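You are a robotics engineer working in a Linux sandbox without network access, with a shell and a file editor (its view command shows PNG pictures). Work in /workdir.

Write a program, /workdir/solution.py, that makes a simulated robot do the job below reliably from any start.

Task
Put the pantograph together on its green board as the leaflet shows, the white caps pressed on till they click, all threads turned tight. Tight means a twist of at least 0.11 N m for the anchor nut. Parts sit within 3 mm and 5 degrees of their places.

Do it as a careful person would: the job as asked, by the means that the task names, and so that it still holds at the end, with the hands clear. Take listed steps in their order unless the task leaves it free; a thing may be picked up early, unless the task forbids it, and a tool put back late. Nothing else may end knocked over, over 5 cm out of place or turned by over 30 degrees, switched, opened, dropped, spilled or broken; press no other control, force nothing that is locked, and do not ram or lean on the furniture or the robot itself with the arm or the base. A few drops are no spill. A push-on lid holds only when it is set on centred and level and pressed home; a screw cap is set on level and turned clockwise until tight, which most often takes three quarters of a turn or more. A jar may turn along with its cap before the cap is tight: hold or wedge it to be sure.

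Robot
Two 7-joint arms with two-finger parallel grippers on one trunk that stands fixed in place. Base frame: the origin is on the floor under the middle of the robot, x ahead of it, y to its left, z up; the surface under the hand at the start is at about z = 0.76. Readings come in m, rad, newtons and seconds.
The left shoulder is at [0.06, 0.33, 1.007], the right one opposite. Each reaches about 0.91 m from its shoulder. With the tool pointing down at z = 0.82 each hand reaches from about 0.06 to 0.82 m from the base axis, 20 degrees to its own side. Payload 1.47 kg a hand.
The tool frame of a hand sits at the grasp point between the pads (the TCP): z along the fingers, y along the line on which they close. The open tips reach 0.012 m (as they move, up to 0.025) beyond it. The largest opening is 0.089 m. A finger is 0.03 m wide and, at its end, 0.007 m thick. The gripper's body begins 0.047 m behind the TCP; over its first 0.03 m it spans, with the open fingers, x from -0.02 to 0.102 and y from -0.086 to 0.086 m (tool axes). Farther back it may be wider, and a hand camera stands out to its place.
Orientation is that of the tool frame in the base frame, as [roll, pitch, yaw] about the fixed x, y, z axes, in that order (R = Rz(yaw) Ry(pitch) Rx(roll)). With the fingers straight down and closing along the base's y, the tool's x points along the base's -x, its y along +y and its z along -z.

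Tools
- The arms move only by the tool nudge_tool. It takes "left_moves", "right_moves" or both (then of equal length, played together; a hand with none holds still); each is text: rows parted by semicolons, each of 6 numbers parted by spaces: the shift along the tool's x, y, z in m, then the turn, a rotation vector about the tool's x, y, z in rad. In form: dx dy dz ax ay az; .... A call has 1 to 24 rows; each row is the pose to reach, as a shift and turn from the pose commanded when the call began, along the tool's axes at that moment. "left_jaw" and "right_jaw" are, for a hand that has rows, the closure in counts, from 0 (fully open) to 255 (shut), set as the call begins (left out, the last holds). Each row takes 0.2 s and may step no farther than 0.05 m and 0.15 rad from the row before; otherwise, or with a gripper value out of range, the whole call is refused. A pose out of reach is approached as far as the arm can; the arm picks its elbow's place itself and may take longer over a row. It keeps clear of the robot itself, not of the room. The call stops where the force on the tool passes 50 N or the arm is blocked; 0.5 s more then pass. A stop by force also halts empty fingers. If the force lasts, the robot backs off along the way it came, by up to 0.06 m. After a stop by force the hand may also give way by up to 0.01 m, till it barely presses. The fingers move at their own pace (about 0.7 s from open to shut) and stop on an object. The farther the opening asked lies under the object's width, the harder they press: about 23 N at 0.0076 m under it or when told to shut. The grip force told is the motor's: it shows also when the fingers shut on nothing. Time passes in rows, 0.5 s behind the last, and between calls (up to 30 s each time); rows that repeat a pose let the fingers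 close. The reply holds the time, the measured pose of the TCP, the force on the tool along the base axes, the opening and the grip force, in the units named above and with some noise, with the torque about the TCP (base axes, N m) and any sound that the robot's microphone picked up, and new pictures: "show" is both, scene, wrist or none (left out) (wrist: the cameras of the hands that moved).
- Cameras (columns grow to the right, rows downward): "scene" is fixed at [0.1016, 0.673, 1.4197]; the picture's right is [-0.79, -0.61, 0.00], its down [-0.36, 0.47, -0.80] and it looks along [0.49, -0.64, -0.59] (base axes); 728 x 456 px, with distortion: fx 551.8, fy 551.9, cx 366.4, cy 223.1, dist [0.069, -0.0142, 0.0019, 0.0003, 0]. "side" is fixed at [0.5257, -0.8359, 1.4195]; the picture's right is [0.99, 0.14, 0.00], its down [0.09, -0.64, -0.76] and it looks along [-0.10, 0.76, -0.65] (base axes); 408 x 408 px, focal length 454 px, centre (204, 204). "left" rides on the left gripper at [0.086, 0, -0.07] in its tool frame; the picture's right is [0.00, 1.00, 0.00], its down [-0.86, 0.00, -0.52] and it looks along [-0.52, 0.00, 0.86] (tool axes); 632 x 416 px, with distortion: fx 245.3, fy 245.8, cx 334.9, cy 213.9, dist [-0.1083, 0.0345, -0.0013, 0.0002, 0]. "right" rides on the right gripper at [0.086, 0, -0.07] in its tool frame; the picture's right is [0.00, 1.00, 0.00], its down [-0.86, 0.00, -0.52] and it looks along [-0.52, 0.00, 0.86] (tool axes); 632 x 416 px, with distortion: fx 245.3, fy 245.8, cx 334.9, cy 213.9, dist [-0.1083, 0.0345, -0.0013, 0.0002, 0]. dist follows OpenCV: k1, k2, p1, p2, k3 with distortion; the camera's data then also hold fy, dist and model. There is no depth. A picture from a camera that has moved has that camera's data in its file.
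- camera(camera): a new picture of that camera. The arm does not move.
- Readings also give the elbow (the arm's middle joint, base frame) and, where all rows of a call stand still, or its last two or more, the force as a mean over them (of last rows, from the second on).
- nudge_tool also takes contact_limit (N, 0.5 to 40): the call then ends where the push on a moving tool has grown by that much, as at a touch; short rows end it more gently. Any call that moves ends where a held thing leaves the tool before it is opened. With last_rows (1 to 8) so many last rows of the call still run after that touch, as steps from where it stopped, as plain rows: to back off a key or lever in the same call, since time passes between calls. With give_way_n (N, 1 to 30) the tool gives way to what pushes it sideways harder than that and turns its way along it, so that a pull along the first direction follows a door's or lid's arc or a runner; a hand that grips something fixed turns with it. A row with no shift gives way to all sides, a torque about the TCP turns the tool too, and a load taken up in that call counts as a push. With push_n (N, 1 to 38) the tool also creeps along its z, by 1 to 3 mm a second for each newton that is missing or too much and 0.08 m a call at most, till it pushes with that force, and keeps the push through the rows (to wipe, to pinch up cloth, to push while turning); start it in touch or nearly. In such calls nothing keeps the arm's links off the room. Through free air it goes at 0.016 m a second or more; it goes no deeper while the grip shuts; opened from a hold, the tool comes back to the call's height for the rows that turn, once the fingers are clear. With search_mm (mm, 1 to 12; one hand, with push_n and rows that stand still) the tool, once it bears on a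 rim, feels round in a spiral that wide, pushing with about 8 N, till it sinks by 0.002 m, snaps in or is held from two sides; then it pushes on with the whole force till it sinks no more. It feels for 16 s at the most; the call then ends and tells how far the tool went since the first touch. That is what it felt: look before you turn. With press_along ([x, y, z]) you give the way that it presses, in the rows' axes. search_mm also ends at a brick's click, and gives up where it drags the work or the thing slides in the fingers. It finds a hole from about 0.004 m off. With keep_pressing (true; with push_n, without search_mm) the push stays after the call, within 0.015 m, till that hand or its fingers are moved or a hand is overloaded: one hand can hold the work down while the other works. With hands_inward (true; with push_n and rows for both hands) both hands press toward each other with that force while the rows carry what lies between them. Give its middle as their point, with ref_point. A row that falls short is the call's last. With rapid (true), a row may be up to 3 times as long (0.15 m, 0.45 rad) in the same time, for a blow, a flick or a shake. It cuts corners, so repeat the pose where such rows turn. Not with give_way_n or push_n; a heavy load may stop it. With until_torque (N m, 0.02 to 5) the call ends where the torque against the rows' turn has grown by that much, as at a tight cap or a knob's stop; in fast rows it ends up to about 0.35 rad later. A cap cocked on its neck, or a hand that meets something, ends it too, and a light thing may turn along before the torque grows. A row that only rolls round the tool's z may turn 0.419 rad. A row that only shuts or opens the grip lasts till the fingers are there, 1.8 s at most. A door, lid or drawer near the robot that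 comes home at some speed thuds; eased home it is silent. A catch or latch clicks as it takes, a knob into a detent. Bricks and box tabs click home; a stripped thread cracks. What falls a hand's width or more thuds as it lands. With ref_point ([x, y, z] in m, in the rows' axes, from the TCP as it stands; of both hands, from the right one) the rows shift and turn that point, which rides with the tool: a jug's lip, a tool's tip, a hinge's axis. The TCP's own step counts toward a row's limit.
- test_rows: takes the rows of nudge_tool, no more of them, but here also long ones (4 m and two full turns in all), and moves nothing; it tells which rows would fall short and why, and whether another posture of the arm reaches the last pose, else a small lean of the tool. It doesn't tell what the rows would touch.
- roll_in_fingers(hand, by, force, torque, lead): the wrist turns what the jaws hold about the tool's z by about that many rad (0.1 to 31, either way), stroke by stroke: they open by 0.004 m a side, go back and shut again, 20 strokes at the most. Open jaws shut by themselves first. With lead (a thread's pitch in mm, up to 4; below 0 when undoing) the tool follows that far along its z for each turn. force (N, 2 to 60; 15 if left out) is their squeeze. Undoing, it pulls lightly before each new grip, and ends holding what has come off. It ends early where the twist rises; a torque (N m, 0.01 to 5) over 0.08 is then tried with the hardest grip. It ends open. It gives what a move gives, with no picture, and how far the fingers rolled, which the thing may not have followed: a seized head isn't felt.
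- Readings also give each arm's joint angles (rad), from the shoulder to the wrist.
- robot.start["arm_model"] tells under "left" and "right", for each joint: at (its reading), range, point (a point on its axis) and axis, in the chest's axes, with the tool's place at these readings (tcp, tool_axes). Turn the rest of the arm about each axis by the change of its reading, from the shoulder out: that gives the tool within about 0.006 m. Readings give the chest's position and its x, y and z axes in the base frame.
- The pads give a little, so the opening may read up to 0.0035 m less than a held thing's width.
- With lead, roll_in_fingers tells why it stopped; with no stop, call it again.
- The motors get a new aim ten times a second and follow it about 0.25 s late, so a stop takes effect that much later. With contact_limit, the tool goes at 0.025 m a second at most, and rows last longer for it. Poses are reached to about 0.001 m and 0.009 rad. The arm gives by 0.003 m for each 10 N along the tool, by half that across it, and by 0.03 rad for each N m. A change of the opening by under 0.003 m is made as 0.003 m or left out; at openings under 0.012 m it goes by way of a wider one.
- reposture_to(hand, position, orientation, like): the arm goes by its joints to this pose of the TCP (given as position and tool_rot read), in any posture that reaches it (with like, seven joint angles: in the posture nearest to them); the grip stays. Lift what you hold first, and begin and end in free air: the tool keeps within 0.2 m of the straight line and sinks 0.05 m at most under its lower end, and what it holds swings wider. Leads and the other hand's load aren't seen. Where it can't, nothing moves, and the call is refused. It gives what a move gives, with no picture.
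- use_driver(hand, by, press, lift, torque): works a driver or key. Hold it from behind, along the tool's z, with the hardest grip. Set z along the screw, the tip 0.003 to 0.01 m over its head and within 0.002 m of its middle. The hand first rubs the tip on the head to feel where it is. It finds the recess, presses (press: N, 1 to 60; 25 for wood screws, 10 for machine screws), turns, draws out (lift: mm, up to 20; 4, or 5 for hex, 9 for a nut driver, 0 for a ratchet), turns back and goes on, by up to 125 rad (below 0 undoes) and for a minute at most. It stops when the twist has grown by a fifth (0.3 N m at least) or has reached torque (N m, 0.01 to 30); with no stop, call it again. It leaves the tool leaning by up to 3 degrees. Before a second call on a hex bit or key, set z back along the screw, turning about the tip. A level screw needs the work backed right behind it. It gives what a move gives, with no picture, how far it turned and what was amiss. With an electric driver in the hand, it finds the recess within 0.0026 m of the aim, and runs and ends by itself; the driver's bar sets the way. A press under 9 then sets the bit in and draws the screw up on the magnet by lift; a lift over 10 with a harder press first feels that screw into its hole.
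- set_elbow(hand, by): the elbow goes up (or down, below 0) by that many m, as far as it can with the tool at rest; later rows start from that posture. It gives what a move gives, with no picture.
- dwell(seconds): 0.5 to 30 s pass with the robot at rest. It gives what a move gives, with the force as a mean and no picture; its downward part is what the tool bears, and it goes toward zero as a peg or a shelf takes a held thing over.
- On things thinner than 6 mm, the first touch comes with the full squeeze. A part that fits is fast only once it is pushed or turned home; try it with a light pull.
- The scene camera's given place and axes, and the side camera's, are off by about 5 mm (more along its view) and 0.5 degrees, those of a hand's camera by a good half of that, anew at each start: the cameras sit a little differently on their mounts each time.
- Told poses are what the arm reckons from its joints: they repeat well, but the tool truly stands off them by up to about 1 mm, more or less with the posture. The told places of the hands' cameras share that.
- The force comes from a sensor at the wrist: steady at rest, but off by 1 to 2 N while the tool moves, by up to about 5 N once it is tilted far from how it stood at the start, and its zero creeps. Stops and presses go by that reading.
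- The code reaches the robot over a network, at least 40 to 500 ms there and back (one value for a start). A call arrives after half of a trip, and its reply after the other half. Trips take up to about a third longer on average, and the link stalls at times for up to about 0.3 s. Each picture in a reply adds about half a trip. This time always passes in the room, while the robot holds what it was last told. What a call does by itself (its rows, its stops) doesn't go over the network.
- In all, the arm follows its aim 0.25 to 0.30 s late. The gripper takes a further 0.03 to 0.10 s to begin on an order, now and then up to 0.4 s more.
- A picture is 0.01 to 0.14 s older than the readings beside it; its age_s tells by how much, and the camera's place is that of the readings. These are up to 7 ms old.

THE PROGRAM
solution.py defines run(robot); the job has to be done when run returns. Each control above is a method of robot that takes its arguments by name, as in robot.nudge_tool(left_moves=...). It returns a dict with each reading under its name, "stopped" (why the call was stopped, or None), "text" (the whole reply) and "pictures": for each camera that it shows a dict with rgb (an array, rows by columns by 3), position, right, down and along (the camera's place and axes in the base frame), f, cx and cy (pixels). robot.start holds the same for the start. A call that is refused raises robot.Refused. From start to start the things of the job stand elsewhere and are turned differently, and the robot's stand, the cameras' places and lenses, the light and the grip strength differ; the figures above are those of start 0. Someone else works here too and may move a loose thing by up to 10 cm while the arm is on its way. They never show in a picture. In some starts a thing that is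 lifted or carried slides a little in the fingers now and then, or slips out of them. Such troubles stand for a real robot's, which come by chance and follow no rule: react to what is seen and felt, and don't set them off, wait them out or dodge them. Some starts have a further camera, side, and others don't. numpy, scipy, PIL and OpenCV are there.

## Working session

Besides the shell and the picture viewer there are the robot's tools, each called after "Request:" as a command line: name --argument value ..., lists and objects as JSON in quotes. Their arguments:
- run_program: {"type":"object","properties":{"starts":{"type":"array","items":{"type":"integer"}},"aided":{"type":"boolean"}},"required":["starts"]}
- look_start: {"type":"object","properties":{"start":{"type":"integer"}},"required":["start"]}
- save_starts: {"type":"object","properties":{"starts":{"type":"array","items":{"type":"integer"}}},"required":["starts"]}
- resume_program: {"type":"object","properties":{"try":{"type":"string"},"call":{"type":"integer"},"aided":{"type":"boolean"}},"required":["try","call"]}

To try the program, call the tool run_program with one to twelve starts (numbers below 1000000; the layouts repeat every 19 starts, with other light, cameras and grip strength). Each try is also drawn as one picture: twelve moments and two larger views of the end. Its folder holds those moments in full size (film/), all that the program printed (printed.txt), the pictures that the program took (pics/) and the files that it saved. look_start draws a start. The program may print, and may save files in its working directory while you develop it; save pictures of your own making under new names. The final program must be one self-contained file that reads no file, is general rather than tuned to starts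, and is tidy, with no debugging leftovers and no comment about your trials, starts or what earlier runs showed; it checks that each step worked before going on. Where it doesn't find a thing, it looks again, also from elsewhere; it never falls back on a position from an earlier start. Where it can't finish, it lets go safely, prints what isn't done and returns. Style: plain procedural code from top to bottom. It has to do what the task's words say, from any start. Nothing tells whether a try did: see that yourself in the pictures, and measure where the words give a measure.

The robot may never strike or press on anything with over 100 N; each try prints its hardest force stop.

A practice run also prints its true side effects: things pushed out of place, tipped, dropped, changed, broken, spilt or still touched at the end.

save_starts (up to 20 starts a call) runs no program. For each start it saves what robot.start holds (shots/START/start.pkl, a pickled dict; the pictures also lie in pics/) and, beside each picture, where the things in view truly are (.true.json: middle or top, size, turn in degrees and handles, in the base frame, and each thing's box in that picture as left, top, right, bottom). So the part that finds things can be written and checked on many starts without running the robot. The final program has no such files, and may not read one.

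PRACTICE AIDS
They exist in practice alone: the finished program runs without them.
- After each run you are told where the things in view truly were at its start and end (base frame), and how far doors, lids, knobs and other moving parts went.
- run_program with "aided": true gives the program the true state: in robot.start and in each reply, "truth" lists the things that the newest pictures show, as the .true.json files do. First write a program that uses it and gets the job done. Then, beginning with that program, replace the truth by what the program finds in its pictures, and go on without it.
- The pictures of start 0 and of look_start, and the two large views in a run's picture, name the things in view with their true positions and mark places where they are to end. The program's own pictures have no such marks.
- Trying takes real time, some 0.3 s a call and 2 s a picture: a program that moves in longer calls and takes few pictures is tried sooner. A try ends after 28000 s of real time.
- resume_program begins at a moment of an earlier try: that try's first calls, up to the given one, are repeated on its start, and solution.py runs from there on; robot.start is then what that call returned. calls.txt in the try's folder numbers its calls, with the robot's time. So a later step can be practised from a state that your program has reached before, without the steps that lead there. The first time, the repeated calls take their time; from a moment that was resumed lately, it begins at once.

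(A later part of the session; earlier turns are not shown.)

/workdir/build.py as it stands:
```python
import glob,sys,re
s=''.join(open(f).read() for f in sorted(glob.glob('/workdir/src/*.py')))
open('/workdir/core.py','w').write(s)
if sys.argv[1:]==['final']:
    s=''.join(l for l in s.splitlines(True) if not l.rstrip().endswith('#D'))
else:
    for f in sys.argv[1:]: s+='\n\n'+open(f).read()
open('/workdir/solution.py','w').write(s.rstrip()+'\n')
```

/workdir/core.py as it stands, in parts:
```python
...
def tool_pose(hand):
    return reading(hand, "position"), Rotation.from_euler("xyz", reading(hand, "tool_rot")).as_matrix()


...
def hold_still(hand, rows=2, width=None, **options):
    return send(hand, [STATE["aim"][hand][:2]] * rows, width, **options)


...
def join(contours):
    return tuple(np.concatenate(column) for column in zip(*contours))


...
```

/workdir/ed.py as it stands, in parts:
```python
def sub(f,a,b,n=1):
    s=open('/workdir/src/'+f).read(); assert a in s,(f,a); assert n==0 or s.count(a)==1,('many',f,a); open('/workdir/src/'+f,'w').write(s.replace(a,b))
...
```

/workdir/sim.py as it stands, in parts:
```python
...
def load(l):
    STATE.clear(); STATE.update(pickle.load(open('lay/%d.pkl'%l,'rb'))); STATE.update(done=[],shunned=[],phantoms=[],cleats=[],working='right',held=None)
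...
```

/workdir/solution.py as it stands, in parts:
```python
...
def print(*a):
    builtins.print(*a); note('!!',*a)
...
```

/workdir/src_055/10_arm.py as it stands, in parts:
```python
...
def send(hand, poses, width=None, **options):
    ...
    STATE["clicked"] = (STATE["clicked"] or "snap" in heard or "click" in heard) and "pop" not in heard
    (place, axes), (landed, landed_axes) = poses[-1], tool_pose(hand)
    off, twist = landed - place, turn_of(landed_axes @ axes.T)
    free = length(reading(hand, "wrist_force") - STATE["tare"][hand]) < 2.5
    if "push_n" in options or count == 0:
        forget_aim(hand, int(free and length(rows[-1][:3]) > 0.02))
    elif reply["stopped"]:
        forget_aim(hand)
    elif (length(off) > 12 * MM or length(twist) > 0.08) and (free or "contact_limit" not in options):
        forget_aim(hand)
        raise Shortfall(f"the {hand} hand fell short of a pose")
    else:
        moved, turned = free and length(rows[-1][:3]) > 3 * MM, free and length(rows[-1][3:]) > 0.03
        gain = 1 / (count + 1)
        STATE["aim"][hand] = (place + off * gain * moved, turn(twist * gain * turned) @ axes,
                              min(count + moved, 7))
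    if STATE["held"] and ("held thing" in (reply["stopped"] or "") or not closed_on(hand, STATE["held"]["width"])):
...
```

```bash
cd /workdir && cp sol_058.py solution.py && python3 - <<'E'
import pickle,numpy as np
for s in (151,170):
    LOG,RAW,ST,C=pickle.load(open(f'runs/059_start{s}/log.pkl','rb'))
    for i,(n,k,r,a) in enumerate(C):
        f=max(np.linalg.norm(r[h+'_wrist_force']) for h in ('left','right'))
        if f>12 or n=='roll_in_fingers':
            h='left' if 'left_moves' in k or k.get('hand')=='left' else 'right'
            print(s,i+1,round(r['time_s']-C[i-1][2]['time_s'],1),n,{a:b for a,b in k.items() if 'moves' not in a},np.round(r[h+'_wrist_force'],1),np.round(r[h+'_position'],4),str(r['stopped'])[:110],r.get('heard'))
E
grep -n "cap left" runs/059_start151/notes.txt | head -20 | cut -c1-200
```

```text
151 252 5.1 nudge_tool {'contact_limit': 24} [-2.8 -1.4 24.3] [0.6512 0.0327 0.8157] None snap
151 253 0.8 nudge_tool {'contact_limit': 24} [-2.8 -1.4 24.3] [0.6512 0.0326 0.8157] None None
151 270 5.1 nudge_tool {'contact_limit': 24} [-3.1 -1.5 23.4] [ 0.7232 -0.0413  0.8183] None snap
151 271 0.8 nudge_tool {'contact_limit': 24} [-3.  -1.5 23.5] [ 0.7232 -0.0413  0.8183] None None
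151 290 39.4 roll_in_fingers {'hand': 'right', 'by': 12, 'lead': 0.8, 'torque': 0.18} [-0.1 -0.8  0.6] [ 0.7144 -0.1693  0.8223] None None
151 292 47.1 roll_in_fingers {'hand': 'right', 'by': 12, 'lead': 0.8, 'torque': 0.18} [-0.1 -1.2  0.5] [ 0.7139 -0.1709  0.8186] None None
151 294 47.3 roll_in_fingers {'hand': 'right', 'by': 12, 'lead': 0.8, 'torque': 0.18} [-0.3 -1.1  0.7] [ 0.7134 -0.1698  0.8194] None None
151 296 22.9 roll_in_fingers {'hand': 'right', 'by': 12, 'lead': 0.8, 'torque': 0.18} [-0.1 -0.9  0.7] [ 0.7135 -0.17    0.8208] the twist at the wrist rose to the torque asked for None
151 298 11.4 roll_in_fingers {'hand': 'right', 'by': 12, 'lead': 0.8, 'torque': 0.18} [-0.3 -1.   0.6] [ 0.7145 -0.1696  0.8204] the twist at the wrist rose to the torque asked for None
170 256 5.3 nudge_tool {'contact_limit': 24} [-2.4 -1.4 24.1] [0.6516 0.0317 0.8151] None snap
170 257 1.1 nudge_tool {'contact_limit': 24} [-2.3 -1.3 24.2] [0.6517 0.0317 0.8151] None None
170 301 39.6 roll_in_fingers {'hand': 'right', 'by': 12, 'lead': 0.8, 'torque': 0.18} [0.5 0.  0.2] [ 0.7139 -0.1705  0.8217] None None
170 303 47.5 roll_in_fingers {'hand': 'right', 'by': 12, 'lead': 0.8, 'torque': 0.18} [0.5 0.  0.2] [ 0.7135 -0.1708  0.819 ] None None
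170 305 47.4 roll_in_fingers {'hand': 'right', 'by': 12, 'lead': 0.8, 'torque': 0.18} [ 0.6 -0.1  0.3] [ 0.7139 -0.1711  0.8198] None None
170 307 14.2 roll_in_fingers {'hand': 'right', 'by': 12, 'lead': 0.8, 'torque': 0.18} [0.4 0.1 0.3] [ 0.7142 -0.1707  0.8198] the twist at the wrist rose to the torque asked for None
170 309 11.3 roll_in_fingers {'hand': 'right', 'by': 12, 'lead': 0.8, 'torque': 0.18} [0.5 0.1 0.1] [ 0.7142 -0.1698  0.8206] the twist at the wrist rose to the torque asked for None
111:PLAN cap left right 0.28 [0.0 0.0 19.5] 0.00 15.00 0.00 653.00 #115 c182
113:!! cap left: a cap has moved #116 c183
120:check cap left [[-0.5 -0.6 1.7] [-0.5 -0.6 1.7]] 4.32 0.23 0.00 #135 c205
124:PLAN cap left right 0.34 [-5.0 0.0 19.5] 0.00 15.00 0.00 767.00 #138 c209
134:check cap left [[0.1 -0.6 -0.0] [0.1 -0.6 -0.0]] 0.93 0.72 0.82 #145 c222
```

```bash
cd /workdir && python3 - <<'E'
import pickle,numpy as np
L=[l.split() for l in open('runs/058_start151/calls.txt')]
t=[float(l[1]) for l in L]
print(' '.join(f'{i+1}:{t[i]-t[i-1]:.1f}' for i in range(55,261)))
LOG,RAW,ST,C=pickle.load(open(f'runs/059_start151/log.pkl','rb'))
def tag(k):
    return ('c%g'%k['contact_limit'] if 'contact_limit' in k else '')+('p' if 'push_n' in k else '')
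print(' '.join(f"{i+1}:{C[i][2]['time_s']-C[i-1][2]['time_s']:.1f}{tag(C[i][1])}" for i in range(55,290)))
E
```

```text
56:1.5 57:3.9 58:3.8 59:3.8 60:5.3 61:4.6 62:4.6 63:13.4 64:2.8 65:2.0 66:2.0 67:5.1 68:0.8 69:2.0 70:1.7 71:2.6 72:1.7 73:1.4 74:3.7 75:3.8 76:3.8 77:5.2 78:4.6 79:4.6 80:13.4 81:2.7 82:2.1 83:1.9 84:5.2 85:0.8 86:2.0 87:1.8 88:2.7 89:2.1 90:1.4 91:3.7 92:3.8 93:3.8 94:5.2 95:4.7 96:4.6 97:15.5 98:2.8 99:2.0 100:2.0 101:5.2 102:1.5 103:1.9 104:2.1 105:1.7 106:1.4 107:5.1 108:2.7 109:3.7 110:3.8 111:4.9 112:5.1 113:4.2 114:4.1 115:4.7 116:2.8 117:2.0 118:2.0 119:5.0 120:0.9 121:1.9 122:3.6 123:1.7 124:1.4 125:4.1 126:3.8 127:3.8 128:5.2 129:1.7 130:4.2 131:4.2 132:5.3 133:2.7 134:2.1 135:1.9 136:4.0 137:2.0 138:3.6 139:1.7 140:1.4 141:4.4 142:3.7 143:3.8 144:5.4 145:1.8 146:4.2 147:4.2 148:4.6 149:2.7 150:2.1 151:1.9 152:4.9 153:2.0 154:3.8 155:1.7 156:1.5 157:5.3 158:3.8 159:3.7 160:5.4 161:4.2 162:4.2 163:4.3 164:2.8 165:2.0 166:2.0 167:5.2 168:1.5 169:2.0 170:3.7 171:1.7 172:1.4 173:5.1 174:2.1 175:3.8 176:3.8 177:5.4 178:5.1 179:0.8 180:4.6 181:4.6 182:9.9 183:1.9 184:2.7 185:2.1 186:1.9 187:3.7 188:2.0 189:2.6 190:4.6 191:1.7 192:1.4 193:4.1 194:3.8 195:3.8 196:5.4 197:1.1 198:4.5 199:4.6 200:9.7 201:2.7 202:2.1 203:1.9 204:4.1 205:2.0 206:2.5 207:4.7 208:1.6 209:1.5 210:3.9 211:3.8 212:3.7 213:5.3 214:2.1 215:4.6 216:4.6 217:11.1 218:2.7 219:2.3 220:1.9 221:4.7 222:2.0 223:2.0 224:2.6 225:5.1 226:1.7 227:2.1 228:1.5 229:3.9 230:3.7 231:3.8 232:5.5 233:2.3 234:4.6 235:4.6 236:10.6 237:2.7 238:2.1 239:1.9 240:4.5 241:2.0 242:2.5 243:5.3 244:2.0 245:1.5 246:4.3 247:3.8 248:3.7 249:5.4 250:2.2 251:4.6 252:4.6 253:8.4 254:2.8 255:2.0 256:2.0 257:4.9 258:1.9 259:2.5 260:2.7 261:47.5
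56:1.4 57:3.9 58:3.9 59:3.8 60:5.3 61:4.6 62:4.6 63:14.3 64:2.8c5 65:2.1 66:1.9 67:5.1 68:0.9 69:1.9 70:1.7c3 71:2.7p 72:1.7 73:1.4 74:3.7 75:3.8 76:3.8 77:5.3 78:4.6 79:4.6 80:10.9 81:2.8c5 82:2.0 83:2.0 84:5.1 85:0.8 86:2.0 87:2.0c3 88:2.7p 89:1.7 90:1.4 91:3.7 92:3.9 93:3.8 94:5.2 95:4.6 96:4.6 97:13.7 98:2.8c5 99:2.0 100:2.0 101:5.1 102:1.4 103:2.0 104:1.9c3 105:2.7p 106:1.6 107:1.5 108:5.2 109:2.8 110:3.8 111:3.8 112:4.9 113:5.1 114:4.1 115:4.2 116:4.7 117:2.7c5 118:2.2 119:2.0 120:5.1 121:0.8 122:2.0 123:3.6c3 124:1.6 125:1.5 126:3.9 127:3.8 128:3.8 129:5.4 130:1.6 131:4.2 132:4.2 133:5.4 134:2.7c5 135:2.1 136:2.0 137:3.8 138:2.0 139:3.7c3 140:1.6 141:1.5 142:4.3 143:3.8 144:3.8 145:5.4 146:1.8 147:4.3 148:4.2 149:4.6 150:2.8c5 151:2.0 152:2.0 153:4.9 154:2.0 155:3.7c3 156:1.6 157:1.5 158:5.3 159:3.7 160:3.8 161:5.3 162:4.2 163:4.1 164:4.5 165:2.8c5 166:2.1 167:1.9 168:5.1 169:1.5 170:2.0 171:3.6c3 172:1.7 173:1.4 174:5.4 175:2.0 176:3.9 177:3.8 178:5.3 179:5.1 180:1.0 181:4.8 182:4.5 183:10.5 184:1.4 185:3.5 186:3.1 187:3.0 188:3.1 189:3.2 190:3.2 191:3.1 192:3.0 193:3.8 194:4.9 195:3.2 196:3.1 197:3.0 198:3.1 199:3.6 200:3.4 201:3.0 202:17.4 203:5.3 204:3.8 205:3.8 206:5.3 207:1.0 208:4.6 209:4.6 210:8.0 211:2.8c5 212:2.0 213:2.0 214:3.7 215:2.0 216:2.6c3 217:4.7c24 218:1.6 219:1.5 220:4.1 221:3.8 222:3.8 223:5.4 224:1.2 225:4.6 226:4.6 227:9.6 228:1.4 229:2.8c5 230:2.0 231:2.0 232:4.3 233:2.0 234:2.5c3 235:4.4c24 236:1.7 237:1.5 238:3.9 239:3.7 240:3.8 241:5.5 242:0.9 243:4.6 244:4.6 245:13.4 246:2.8c5 247:2.0 248:2.0 249:4.7 250:2.0 251:2.6c3 252:5.1c24 253:0.8c24 254:1.7c24 255:1.7 256:1.4 257:4.0 258:3.8 259:3.8 260:5.4 261:4.7 262:4.6 263:14.7 264:2.8c5 265:2.0 266:2.0 267:4.5 268:2.1 269:2.8c3 270:5.1c24 271:0.8c24 272:1.7c24 273:1.6 274:1.5 275:4.1 276:3.9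 277:3.8 278:5.4 279:2.3 280:4.6 281:4.7 282:11.2 283:2.8c5 284:2.0 285:2.0 286:4.9 287:2.1 288:2.5c3 289:2.6p 290:39.4
```

```bash
cd /workdir && cat mkres.py; grep -n "cap right\|cap tracer" runs/059_start170/notes.txt | cut -c1-160; grep -n "bears\|free = \|count == 0" src/10_arm.py; grep -n "cap" runs/059_start170/notes.txt | grep inspect | cut -c1-160
```

```text
# mkres.py RUN START PATTERN LASTSTEP : a dev program that goes on from the first line matching PATTERN
from rl import *
import sys,re,base64
R=Run(int(sys.argv[1]),int(sys.argv[2])); n,l=R.marks(sys.argv[3])[0]; call=int(re.search(r' c(\d+)$',l).group(1))
st={k:R.ST[k] for k in ('mount','tint','home','cleats')}; st.update(board=R.RAW[n]['board'],done=R.RAW[n]['done'],working=R.RAW[n-1]['hand'],table=[x for t,m,x in R.LOG if t=='survey' and m<=n][-1]['table'])
import zlib
open('tmp_res.py','w').write(f'''import zlib,base64
def assemble():
    STATE.update(pickle.loads(zlib.decompress(base64.b64decode({base64.b64encode(zlib.compress(pickle.dumps(st)))!r}))))
    for step in list(STEPS)[len(STATE["done"]):{sys.argv[4]}]:
        if not carry_out(step): return
        STATE["done"].append(step)
''')
print('resume at call',call)
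156:PLAN cap right right 0.36 [0.0 0.0 19.5] 0.00 30.00 0.00 967.50 #155 c248
166:check cap right [[-0.5 0.3 0.0] [-0.5 0.3 0.0]] 1.52 0.77 0.84 #162 c263
170:PLAN cap tracer right 0.60 [0.0 0.0 22.0] 10.00 45.00 0.00 1039.60 #165 c266
184:check cap tracer [[0.3 0.2 0.2] [0.3 0.2 0.2]] 1.19 0.80 0.83 #173 c283
108:    free = length(reading(hand, "wrist_force") - STATE["tare"][hand]) < 2.5
109:    if "push_n" in options or count == 0:
121:inspect cap 1.13 [0.603 -0.268 0.773] 0.51 [0.14 0.14 0.14] #134 c208
140:inspect cap 1.15 [0.737 -0.232 0.773] 0.74 [0.14 0.14 0.14] #145 c230
154:inspect cap 1.11 [0.506 -0.241 0.773] 0.73 [0.14 0.14 0.14] #155 c248
168:inspect cap 1.13 [0.628 -0.322 0.773] 0.27 [0.14 0.14 0.14] #165 c266
```

```bash
cd /workdir && python3 mkres.py 59 170 "check cap top" 12 && cat > tmp_press.py <<'E'
_press=press
def press(hand,force):
    hold_still(hand, 10, push_n=3.5, give_way_n=1, press_along=list(-tool_pose(hand)[1][2]))
    n=len(CALLS)
    _press(hand,force)
    for c in CALLS[n:]: print('press',np.round(c[2][hand+'_wrist_force'],1),c[2]['stopped'],c[2].get('heard'))
E
python3 build.py dev2.py tmp_res.py tmp_press.py; grep -n "check cap top" runs/059_start170/notes.txt | cut -c1-150
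```

```text
resume at call 244
152:check cap top [[-0.0 0.1 -0.2] [-0.0 0.1 -0.2]] 1.83 0.79 0.80 #152 c244
```

Request:
resume_program --try "059_start170" --call 244

```text
start 170: the program ran to its end; ended at 1270 s after 86 calls; force stops 2, the hardest at 53 N; side effects: none; picture: runs/060_start170/film.png
truly, at the start (base frame, m): setting board middle [0.648, -0.033, 0.778], turned 85.0 degrees; pivot foot middle [0.714, -0.401, 0.782], turned -154.0 degrees; pivot foot middle [0.528, -0.416, 0.782], turned 129.0 degrees; pivot foot middle [0.611, -0.361, 0.782], turned 56.0 degrees; tracer foot middle [0.667, -0.369, 0.782], turned 107.0 degrees; long arm middle [0.632, 0.356, 0.776], turned -1.0 degrees; long arm middle [0.631, 0.306, 0.776], turned -1.0 degrees; short arm middle [0.631, 0.256, 0.776], turned -1.0 degrees; short arm middle [0.63, 0.206, 0.776], turned -1.0 degrees; lead holder middle [0.718, -0.325, 0.773], turned 176.0 degrees; ring weight middle [0.497, -0.317, 0.771], turned -80.0 degrees; pivot cap middle [0.603, -0.267, 0.772], turned -179.0 degrees; pivot cap middle [0.628, -0.321, 0.772], turned 22.0 degrees; pivot cap middle [0.506, -0.24, 0.772], turned 139.0 degrees; pivot cap middle [0.737, -0.231, 0.772], turned 125.0 degrees; anchor nut middle [0.477, -0.392, 0.766], turned -176.0 degrees
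truly, at the end (base frame, m): setting board middle [0.648, -0.033, 0.778], turned 85.0 degrees; pivot foot middle [0.565, -0.026, 0.783], turned -119.0 degrees; pivot foot middle [0.64, -0.098, 0.783], turned 149.0 degrees; pivot foot middle [0.651, 0.032, 0.783], turned 31.0 degrees; tracer foot middle [0.725, -0.04, 0.783], turned -110.0 degrees; long arm middle [0.651, 0.032, 0.789], turned 34.0 degrees; long arm middle [0.64, -0.098, 0.783], turned -44.0 degrees; short arm middle [0.683, -0.068, 0.788], turned -146.0 degrees; short arm middle [0.688, -0.004, 0.783], turned -44.0 degrees; lead holder middle [0.718, -0.325, 0.773], turned 176.0 degrees; ring weight middle [0.497, -0.317, 0.771], turned -80.0 degrees; pivot cap middle [0.64, -0.098, 0.798], turned 178.0 degrees; pivot cap middle [0.725, -0.04, 0.798], turned 67.0 degrees; pivot cap middle [0.651, 0.032, 0.798], turned 152.0 degrees; pivot cap middle [0.565, -0.026, 0.798], turned 73.0 degrees; anchor nut middle [0.477, -0.392, 0.766], turned -176.0 degrees
press [-1.5 -1.2 26.3] None snap
press [-1.6 -1.7  2.8] stopped in row 1 (right hand): the force on the tool passed its limit at 50 N (the readings are from after the stop); the commanded pose is now the measured one None
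press [-0.8 -1.5  2.8] stopped in row 22 (right hand): the force on the tool changed by as much as was asked; the commanded pose now lies on the row's line, as far along as the tool got None
press [-1.8 -2.5 27.5] None snap
press [-2.2 -1.1  5.5] stopped in row 3 (right hand): the force on the tool passed its limit at 53 N (the readings are from after the stop); the commanded pose is now the measured one None
Not done: nut, holder, ring.
cpu 45 wall 235 sim 1270.2 pictures 44 calls 86
```

```bash
cd /workdir && python3 - <<'E'
from ed import *
sub('10_arm.py','''    if "push_n" in options or count == 0:''','''    bearing_down = "contact_limit" in options and not free
    if "push_n" in options or (count == 0 and not bearing_down):''')
sub('10_arm.py','''and (free or "contact_limit" not in options):''','''and not bearing_down:''')
E
sed -n 92,130p src/10_arm.py; python3 build.py dev2.py tmp_res.py tmp_press.py
```

```text
    STATE["aim"][hand] = (*tool_pose(hand), count)


def send(hand, poses, width=None, **options):
    """One call through a list of poses. The commanded pose, which the rows start from,
    is not told, so it is kept as a running mean of where the tool lands when it is free."""
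    start, frame, count = STATE["aim"][hand]
    rows = [np.r_[(place - start) @ frame, turn_of(frame.T @ axes)] for place, axes in poses]
    options[f"{hand}_moves"] = "; ".join(" ".join(f"{v:.5f}" for v in row) for row in rows)
    if width is not None:
        options[f"{hand}_jaw"] = jaw_counts(width)
    reply = STATE["reply"] = STATE["robot"].nudge_tool(**options)
    heard = str(reply.get("heard"))
    STATE["clicked"] = (STATE["clicked"] or "snap" in heard or "click" in heard) and "pop" not in heard
    (place, axes), (landed, landed_axes) = poses[-1], tool_pose(hand)
    off, twist = landed - place, turn_of(landed_axes @ axes.T)
    free = length(reading(hand, "wrist_force") - STATE["tare"][hand]) < 2.5
    bearing_down = "contact_limit" in options and not free
    if "push_n" in options or (count == 0 and not bearing_down):
        forget_aim(hand, int(free and length(rows[-1][:3]) > 0.02))
    elif reply["stopped"]:
        forget_aim(hand)
    elif (length(off) > 12 * MM or length(twist) > 0.08) and not bearing_down:
        forget_aim(hand)
        raise Shortfall(f"the {hand} hand fell short of a pose")
    else:
        moved, turned = free and length(rows[-1][:3]) > 3 * MM, free and length(rows[-1][3:]) > 0.03
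        gain = 1 / (count + 1)
        STATE["aim"][hand] = (place + off * gain * moved, turn(twist * gain * turned) @ axes,
                              min(count + moved, 7))
    if STATE["held"] and ("held thing" in (reply["stopped"] or "") or not closed_on(hand, STATE["held"]["width"])):
        STATE["held"] = None
        raise Setback(f"a part slipped out of the {hand} hand")
    if reply["stopped"] and "contact_limit" not in options:
        raise Setback(f"the {hand} hand was stopped: {reply['stopped']}")
    return reply


def path_to(hand, place, axes, step=0.04):
```

Request:
resume_program --try "059_start170" --call 244

```text
start 170: the program ran to its end; ended at 1197 s after 63 calls; force stops 0; side effects: none; picture: runs/061_start170/film.png
truly, at the start (base frame, m): setting board middle [0.648, -0.033, 0.778], turned 85.0 degrees; pivot foot middle [0.714, -0.401, 0.782], turned -154.0 degrees; pivot foot middle [0.528, -0.416, 0.782], turned 129.0 degrees; pivot foot middle [0.611, -0.361, 0.782], turned 56.0 degrees; tracer foot middle [0.667, -0.369, 0.782], turned 107.0 degrees; long arm middle [0.632, 0.356, 0.776], turned -1.0 degrees; long arm middle [0.631, 0.306, 0.776], turned -1.0 degrees; short arm middle [0.631, 0.256, 0.776], turned -1.0 degrees; short arm middle [0.63, 0.206, 0.776], turned -1.0 degrees; lead holder middle [0.718, -0.325, 0.773], turned 176.0 degrees; ring weight middle [0.497, -0.317, 0.771], turned -80.0 degrees; pivot cap middle [0.603, -0.267, 0.772], turned -179.0 degrees; pivot cap middle [0.628, -0.321, 0.772], turned 22.0 degrees; pivot cap middle [0.506, -0.24, 0.772], turned 139.0 degrees; pivot cap middle [0.737, -0.231, 0.772], turned 125.0 degrees; anchor nut middle [0.477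, -0.392, 0.766], turned -176.0 degrees
truly, at the end (base frame, m): setting board middle [0.648, -0.033, 0.778], turned 85.0 degrees; pivot foot middle [0.651, 0.031, 0.783], turned 39.0 degrees; tracer foot middle [0.725, -0.04, 0.783], turned -111.0 degrees; long arm middle [0.651, 0.032, 0.789], turned 34.0 degrees; long arm middle [0.639, -0.098, 0.783], turned -44.0 degrees; short arm middle [0.682, -0.069, 0.788], turned -146.0 degrees; short arm middle [0.688, -0.004, 0.783], turned -43.0 degrees; lead holder middle [0.718, -0.325, 0.773], turned 176.0 degrees; ring weight middle [0.497, -0.317, 0.771], turned -80.0 degrees; pivot cap middle [0.64, -0.098, 0.798], turned 178.0 degrees; pivot cap middle [0.725, -0.04, 0.798], turned 68.0 degrees; pivot cap middle [0.651, 0.031, 0.798], turned 179.0 degrees; pivot cap middle [0.566, -0.026, 0.798], turned 74.0 degrees; anchor nut middle [0.477, -0.392, 0.766], turned -176.0 degrees; parts board middle [0.625, -0.32, 0.773], turned -90.0 degrees; parts board middle [0.631, 0.281, 0.767], turned -91.0 degrees
truly, parts that move: plain ear cup turns from 0 (shut) to 95 (open) degrees: 0 at the start, 0 to 0 on the way, 0 at the end; sharpener crank turns from 0 (shut) to 360 (open) degrees: 0 at the start, 0 to 0 on the way, 0 at the end
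press [-2.1 -1.  26. ] None snap
press [-2.  -1.3 25.5] None None
press [0. 0. 4.] None None
press [-2.9 -1.4 26.2] None snap
press [-2.8 -1.4 26.2] None None
press [ 0.8 -0.2  3.7] None None
Not done: nut, holder, ring.
cpu 36 wall 160 sim 1197.0 pictures 37 calls 63
```

```bash
cd /workdir && python3 unused.py; python3 build.py final && wc -l solution.py && grep -n -E '#D|note\(|keep\(|truth|open\(|pickle|imwrite' solution.py | head -20; python3 -m py_compile solution.py && echo ok; diff solution.py sol_058.py
```

```text
unused run
2084 lines; longest [(118, 1980), (119, 526), (119, 1172), (119, 1198), (120, 296), (120, 768), (120, 1343), (120, 1358)]
{'table', 'reply', 'shunned', 'clicked', 'setbacks', 'held', 'loose', 'views', 'tint', 'home', 'cleats', 'done', 'tare', 'aim', 'phantoms', 'arm', 'working', 'surveys', 'mount', 'robot', 'board'}
2084 solution.py
ok
255,256c255
<     bearing_down = "contact_limit" in options and not free
<     if "push_n" in options or (count == 0 and not bearing_down):
---
>     if "push_n" in options or count == 0:
260c259
<     elif (length(off) > 12 * MM or length(twist) > 0.08) and not bearing_down:
---
>     elif (length(off) > 12 * MM or length(twist) > 0.08) and (free or "contact_limit" not in options):
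```

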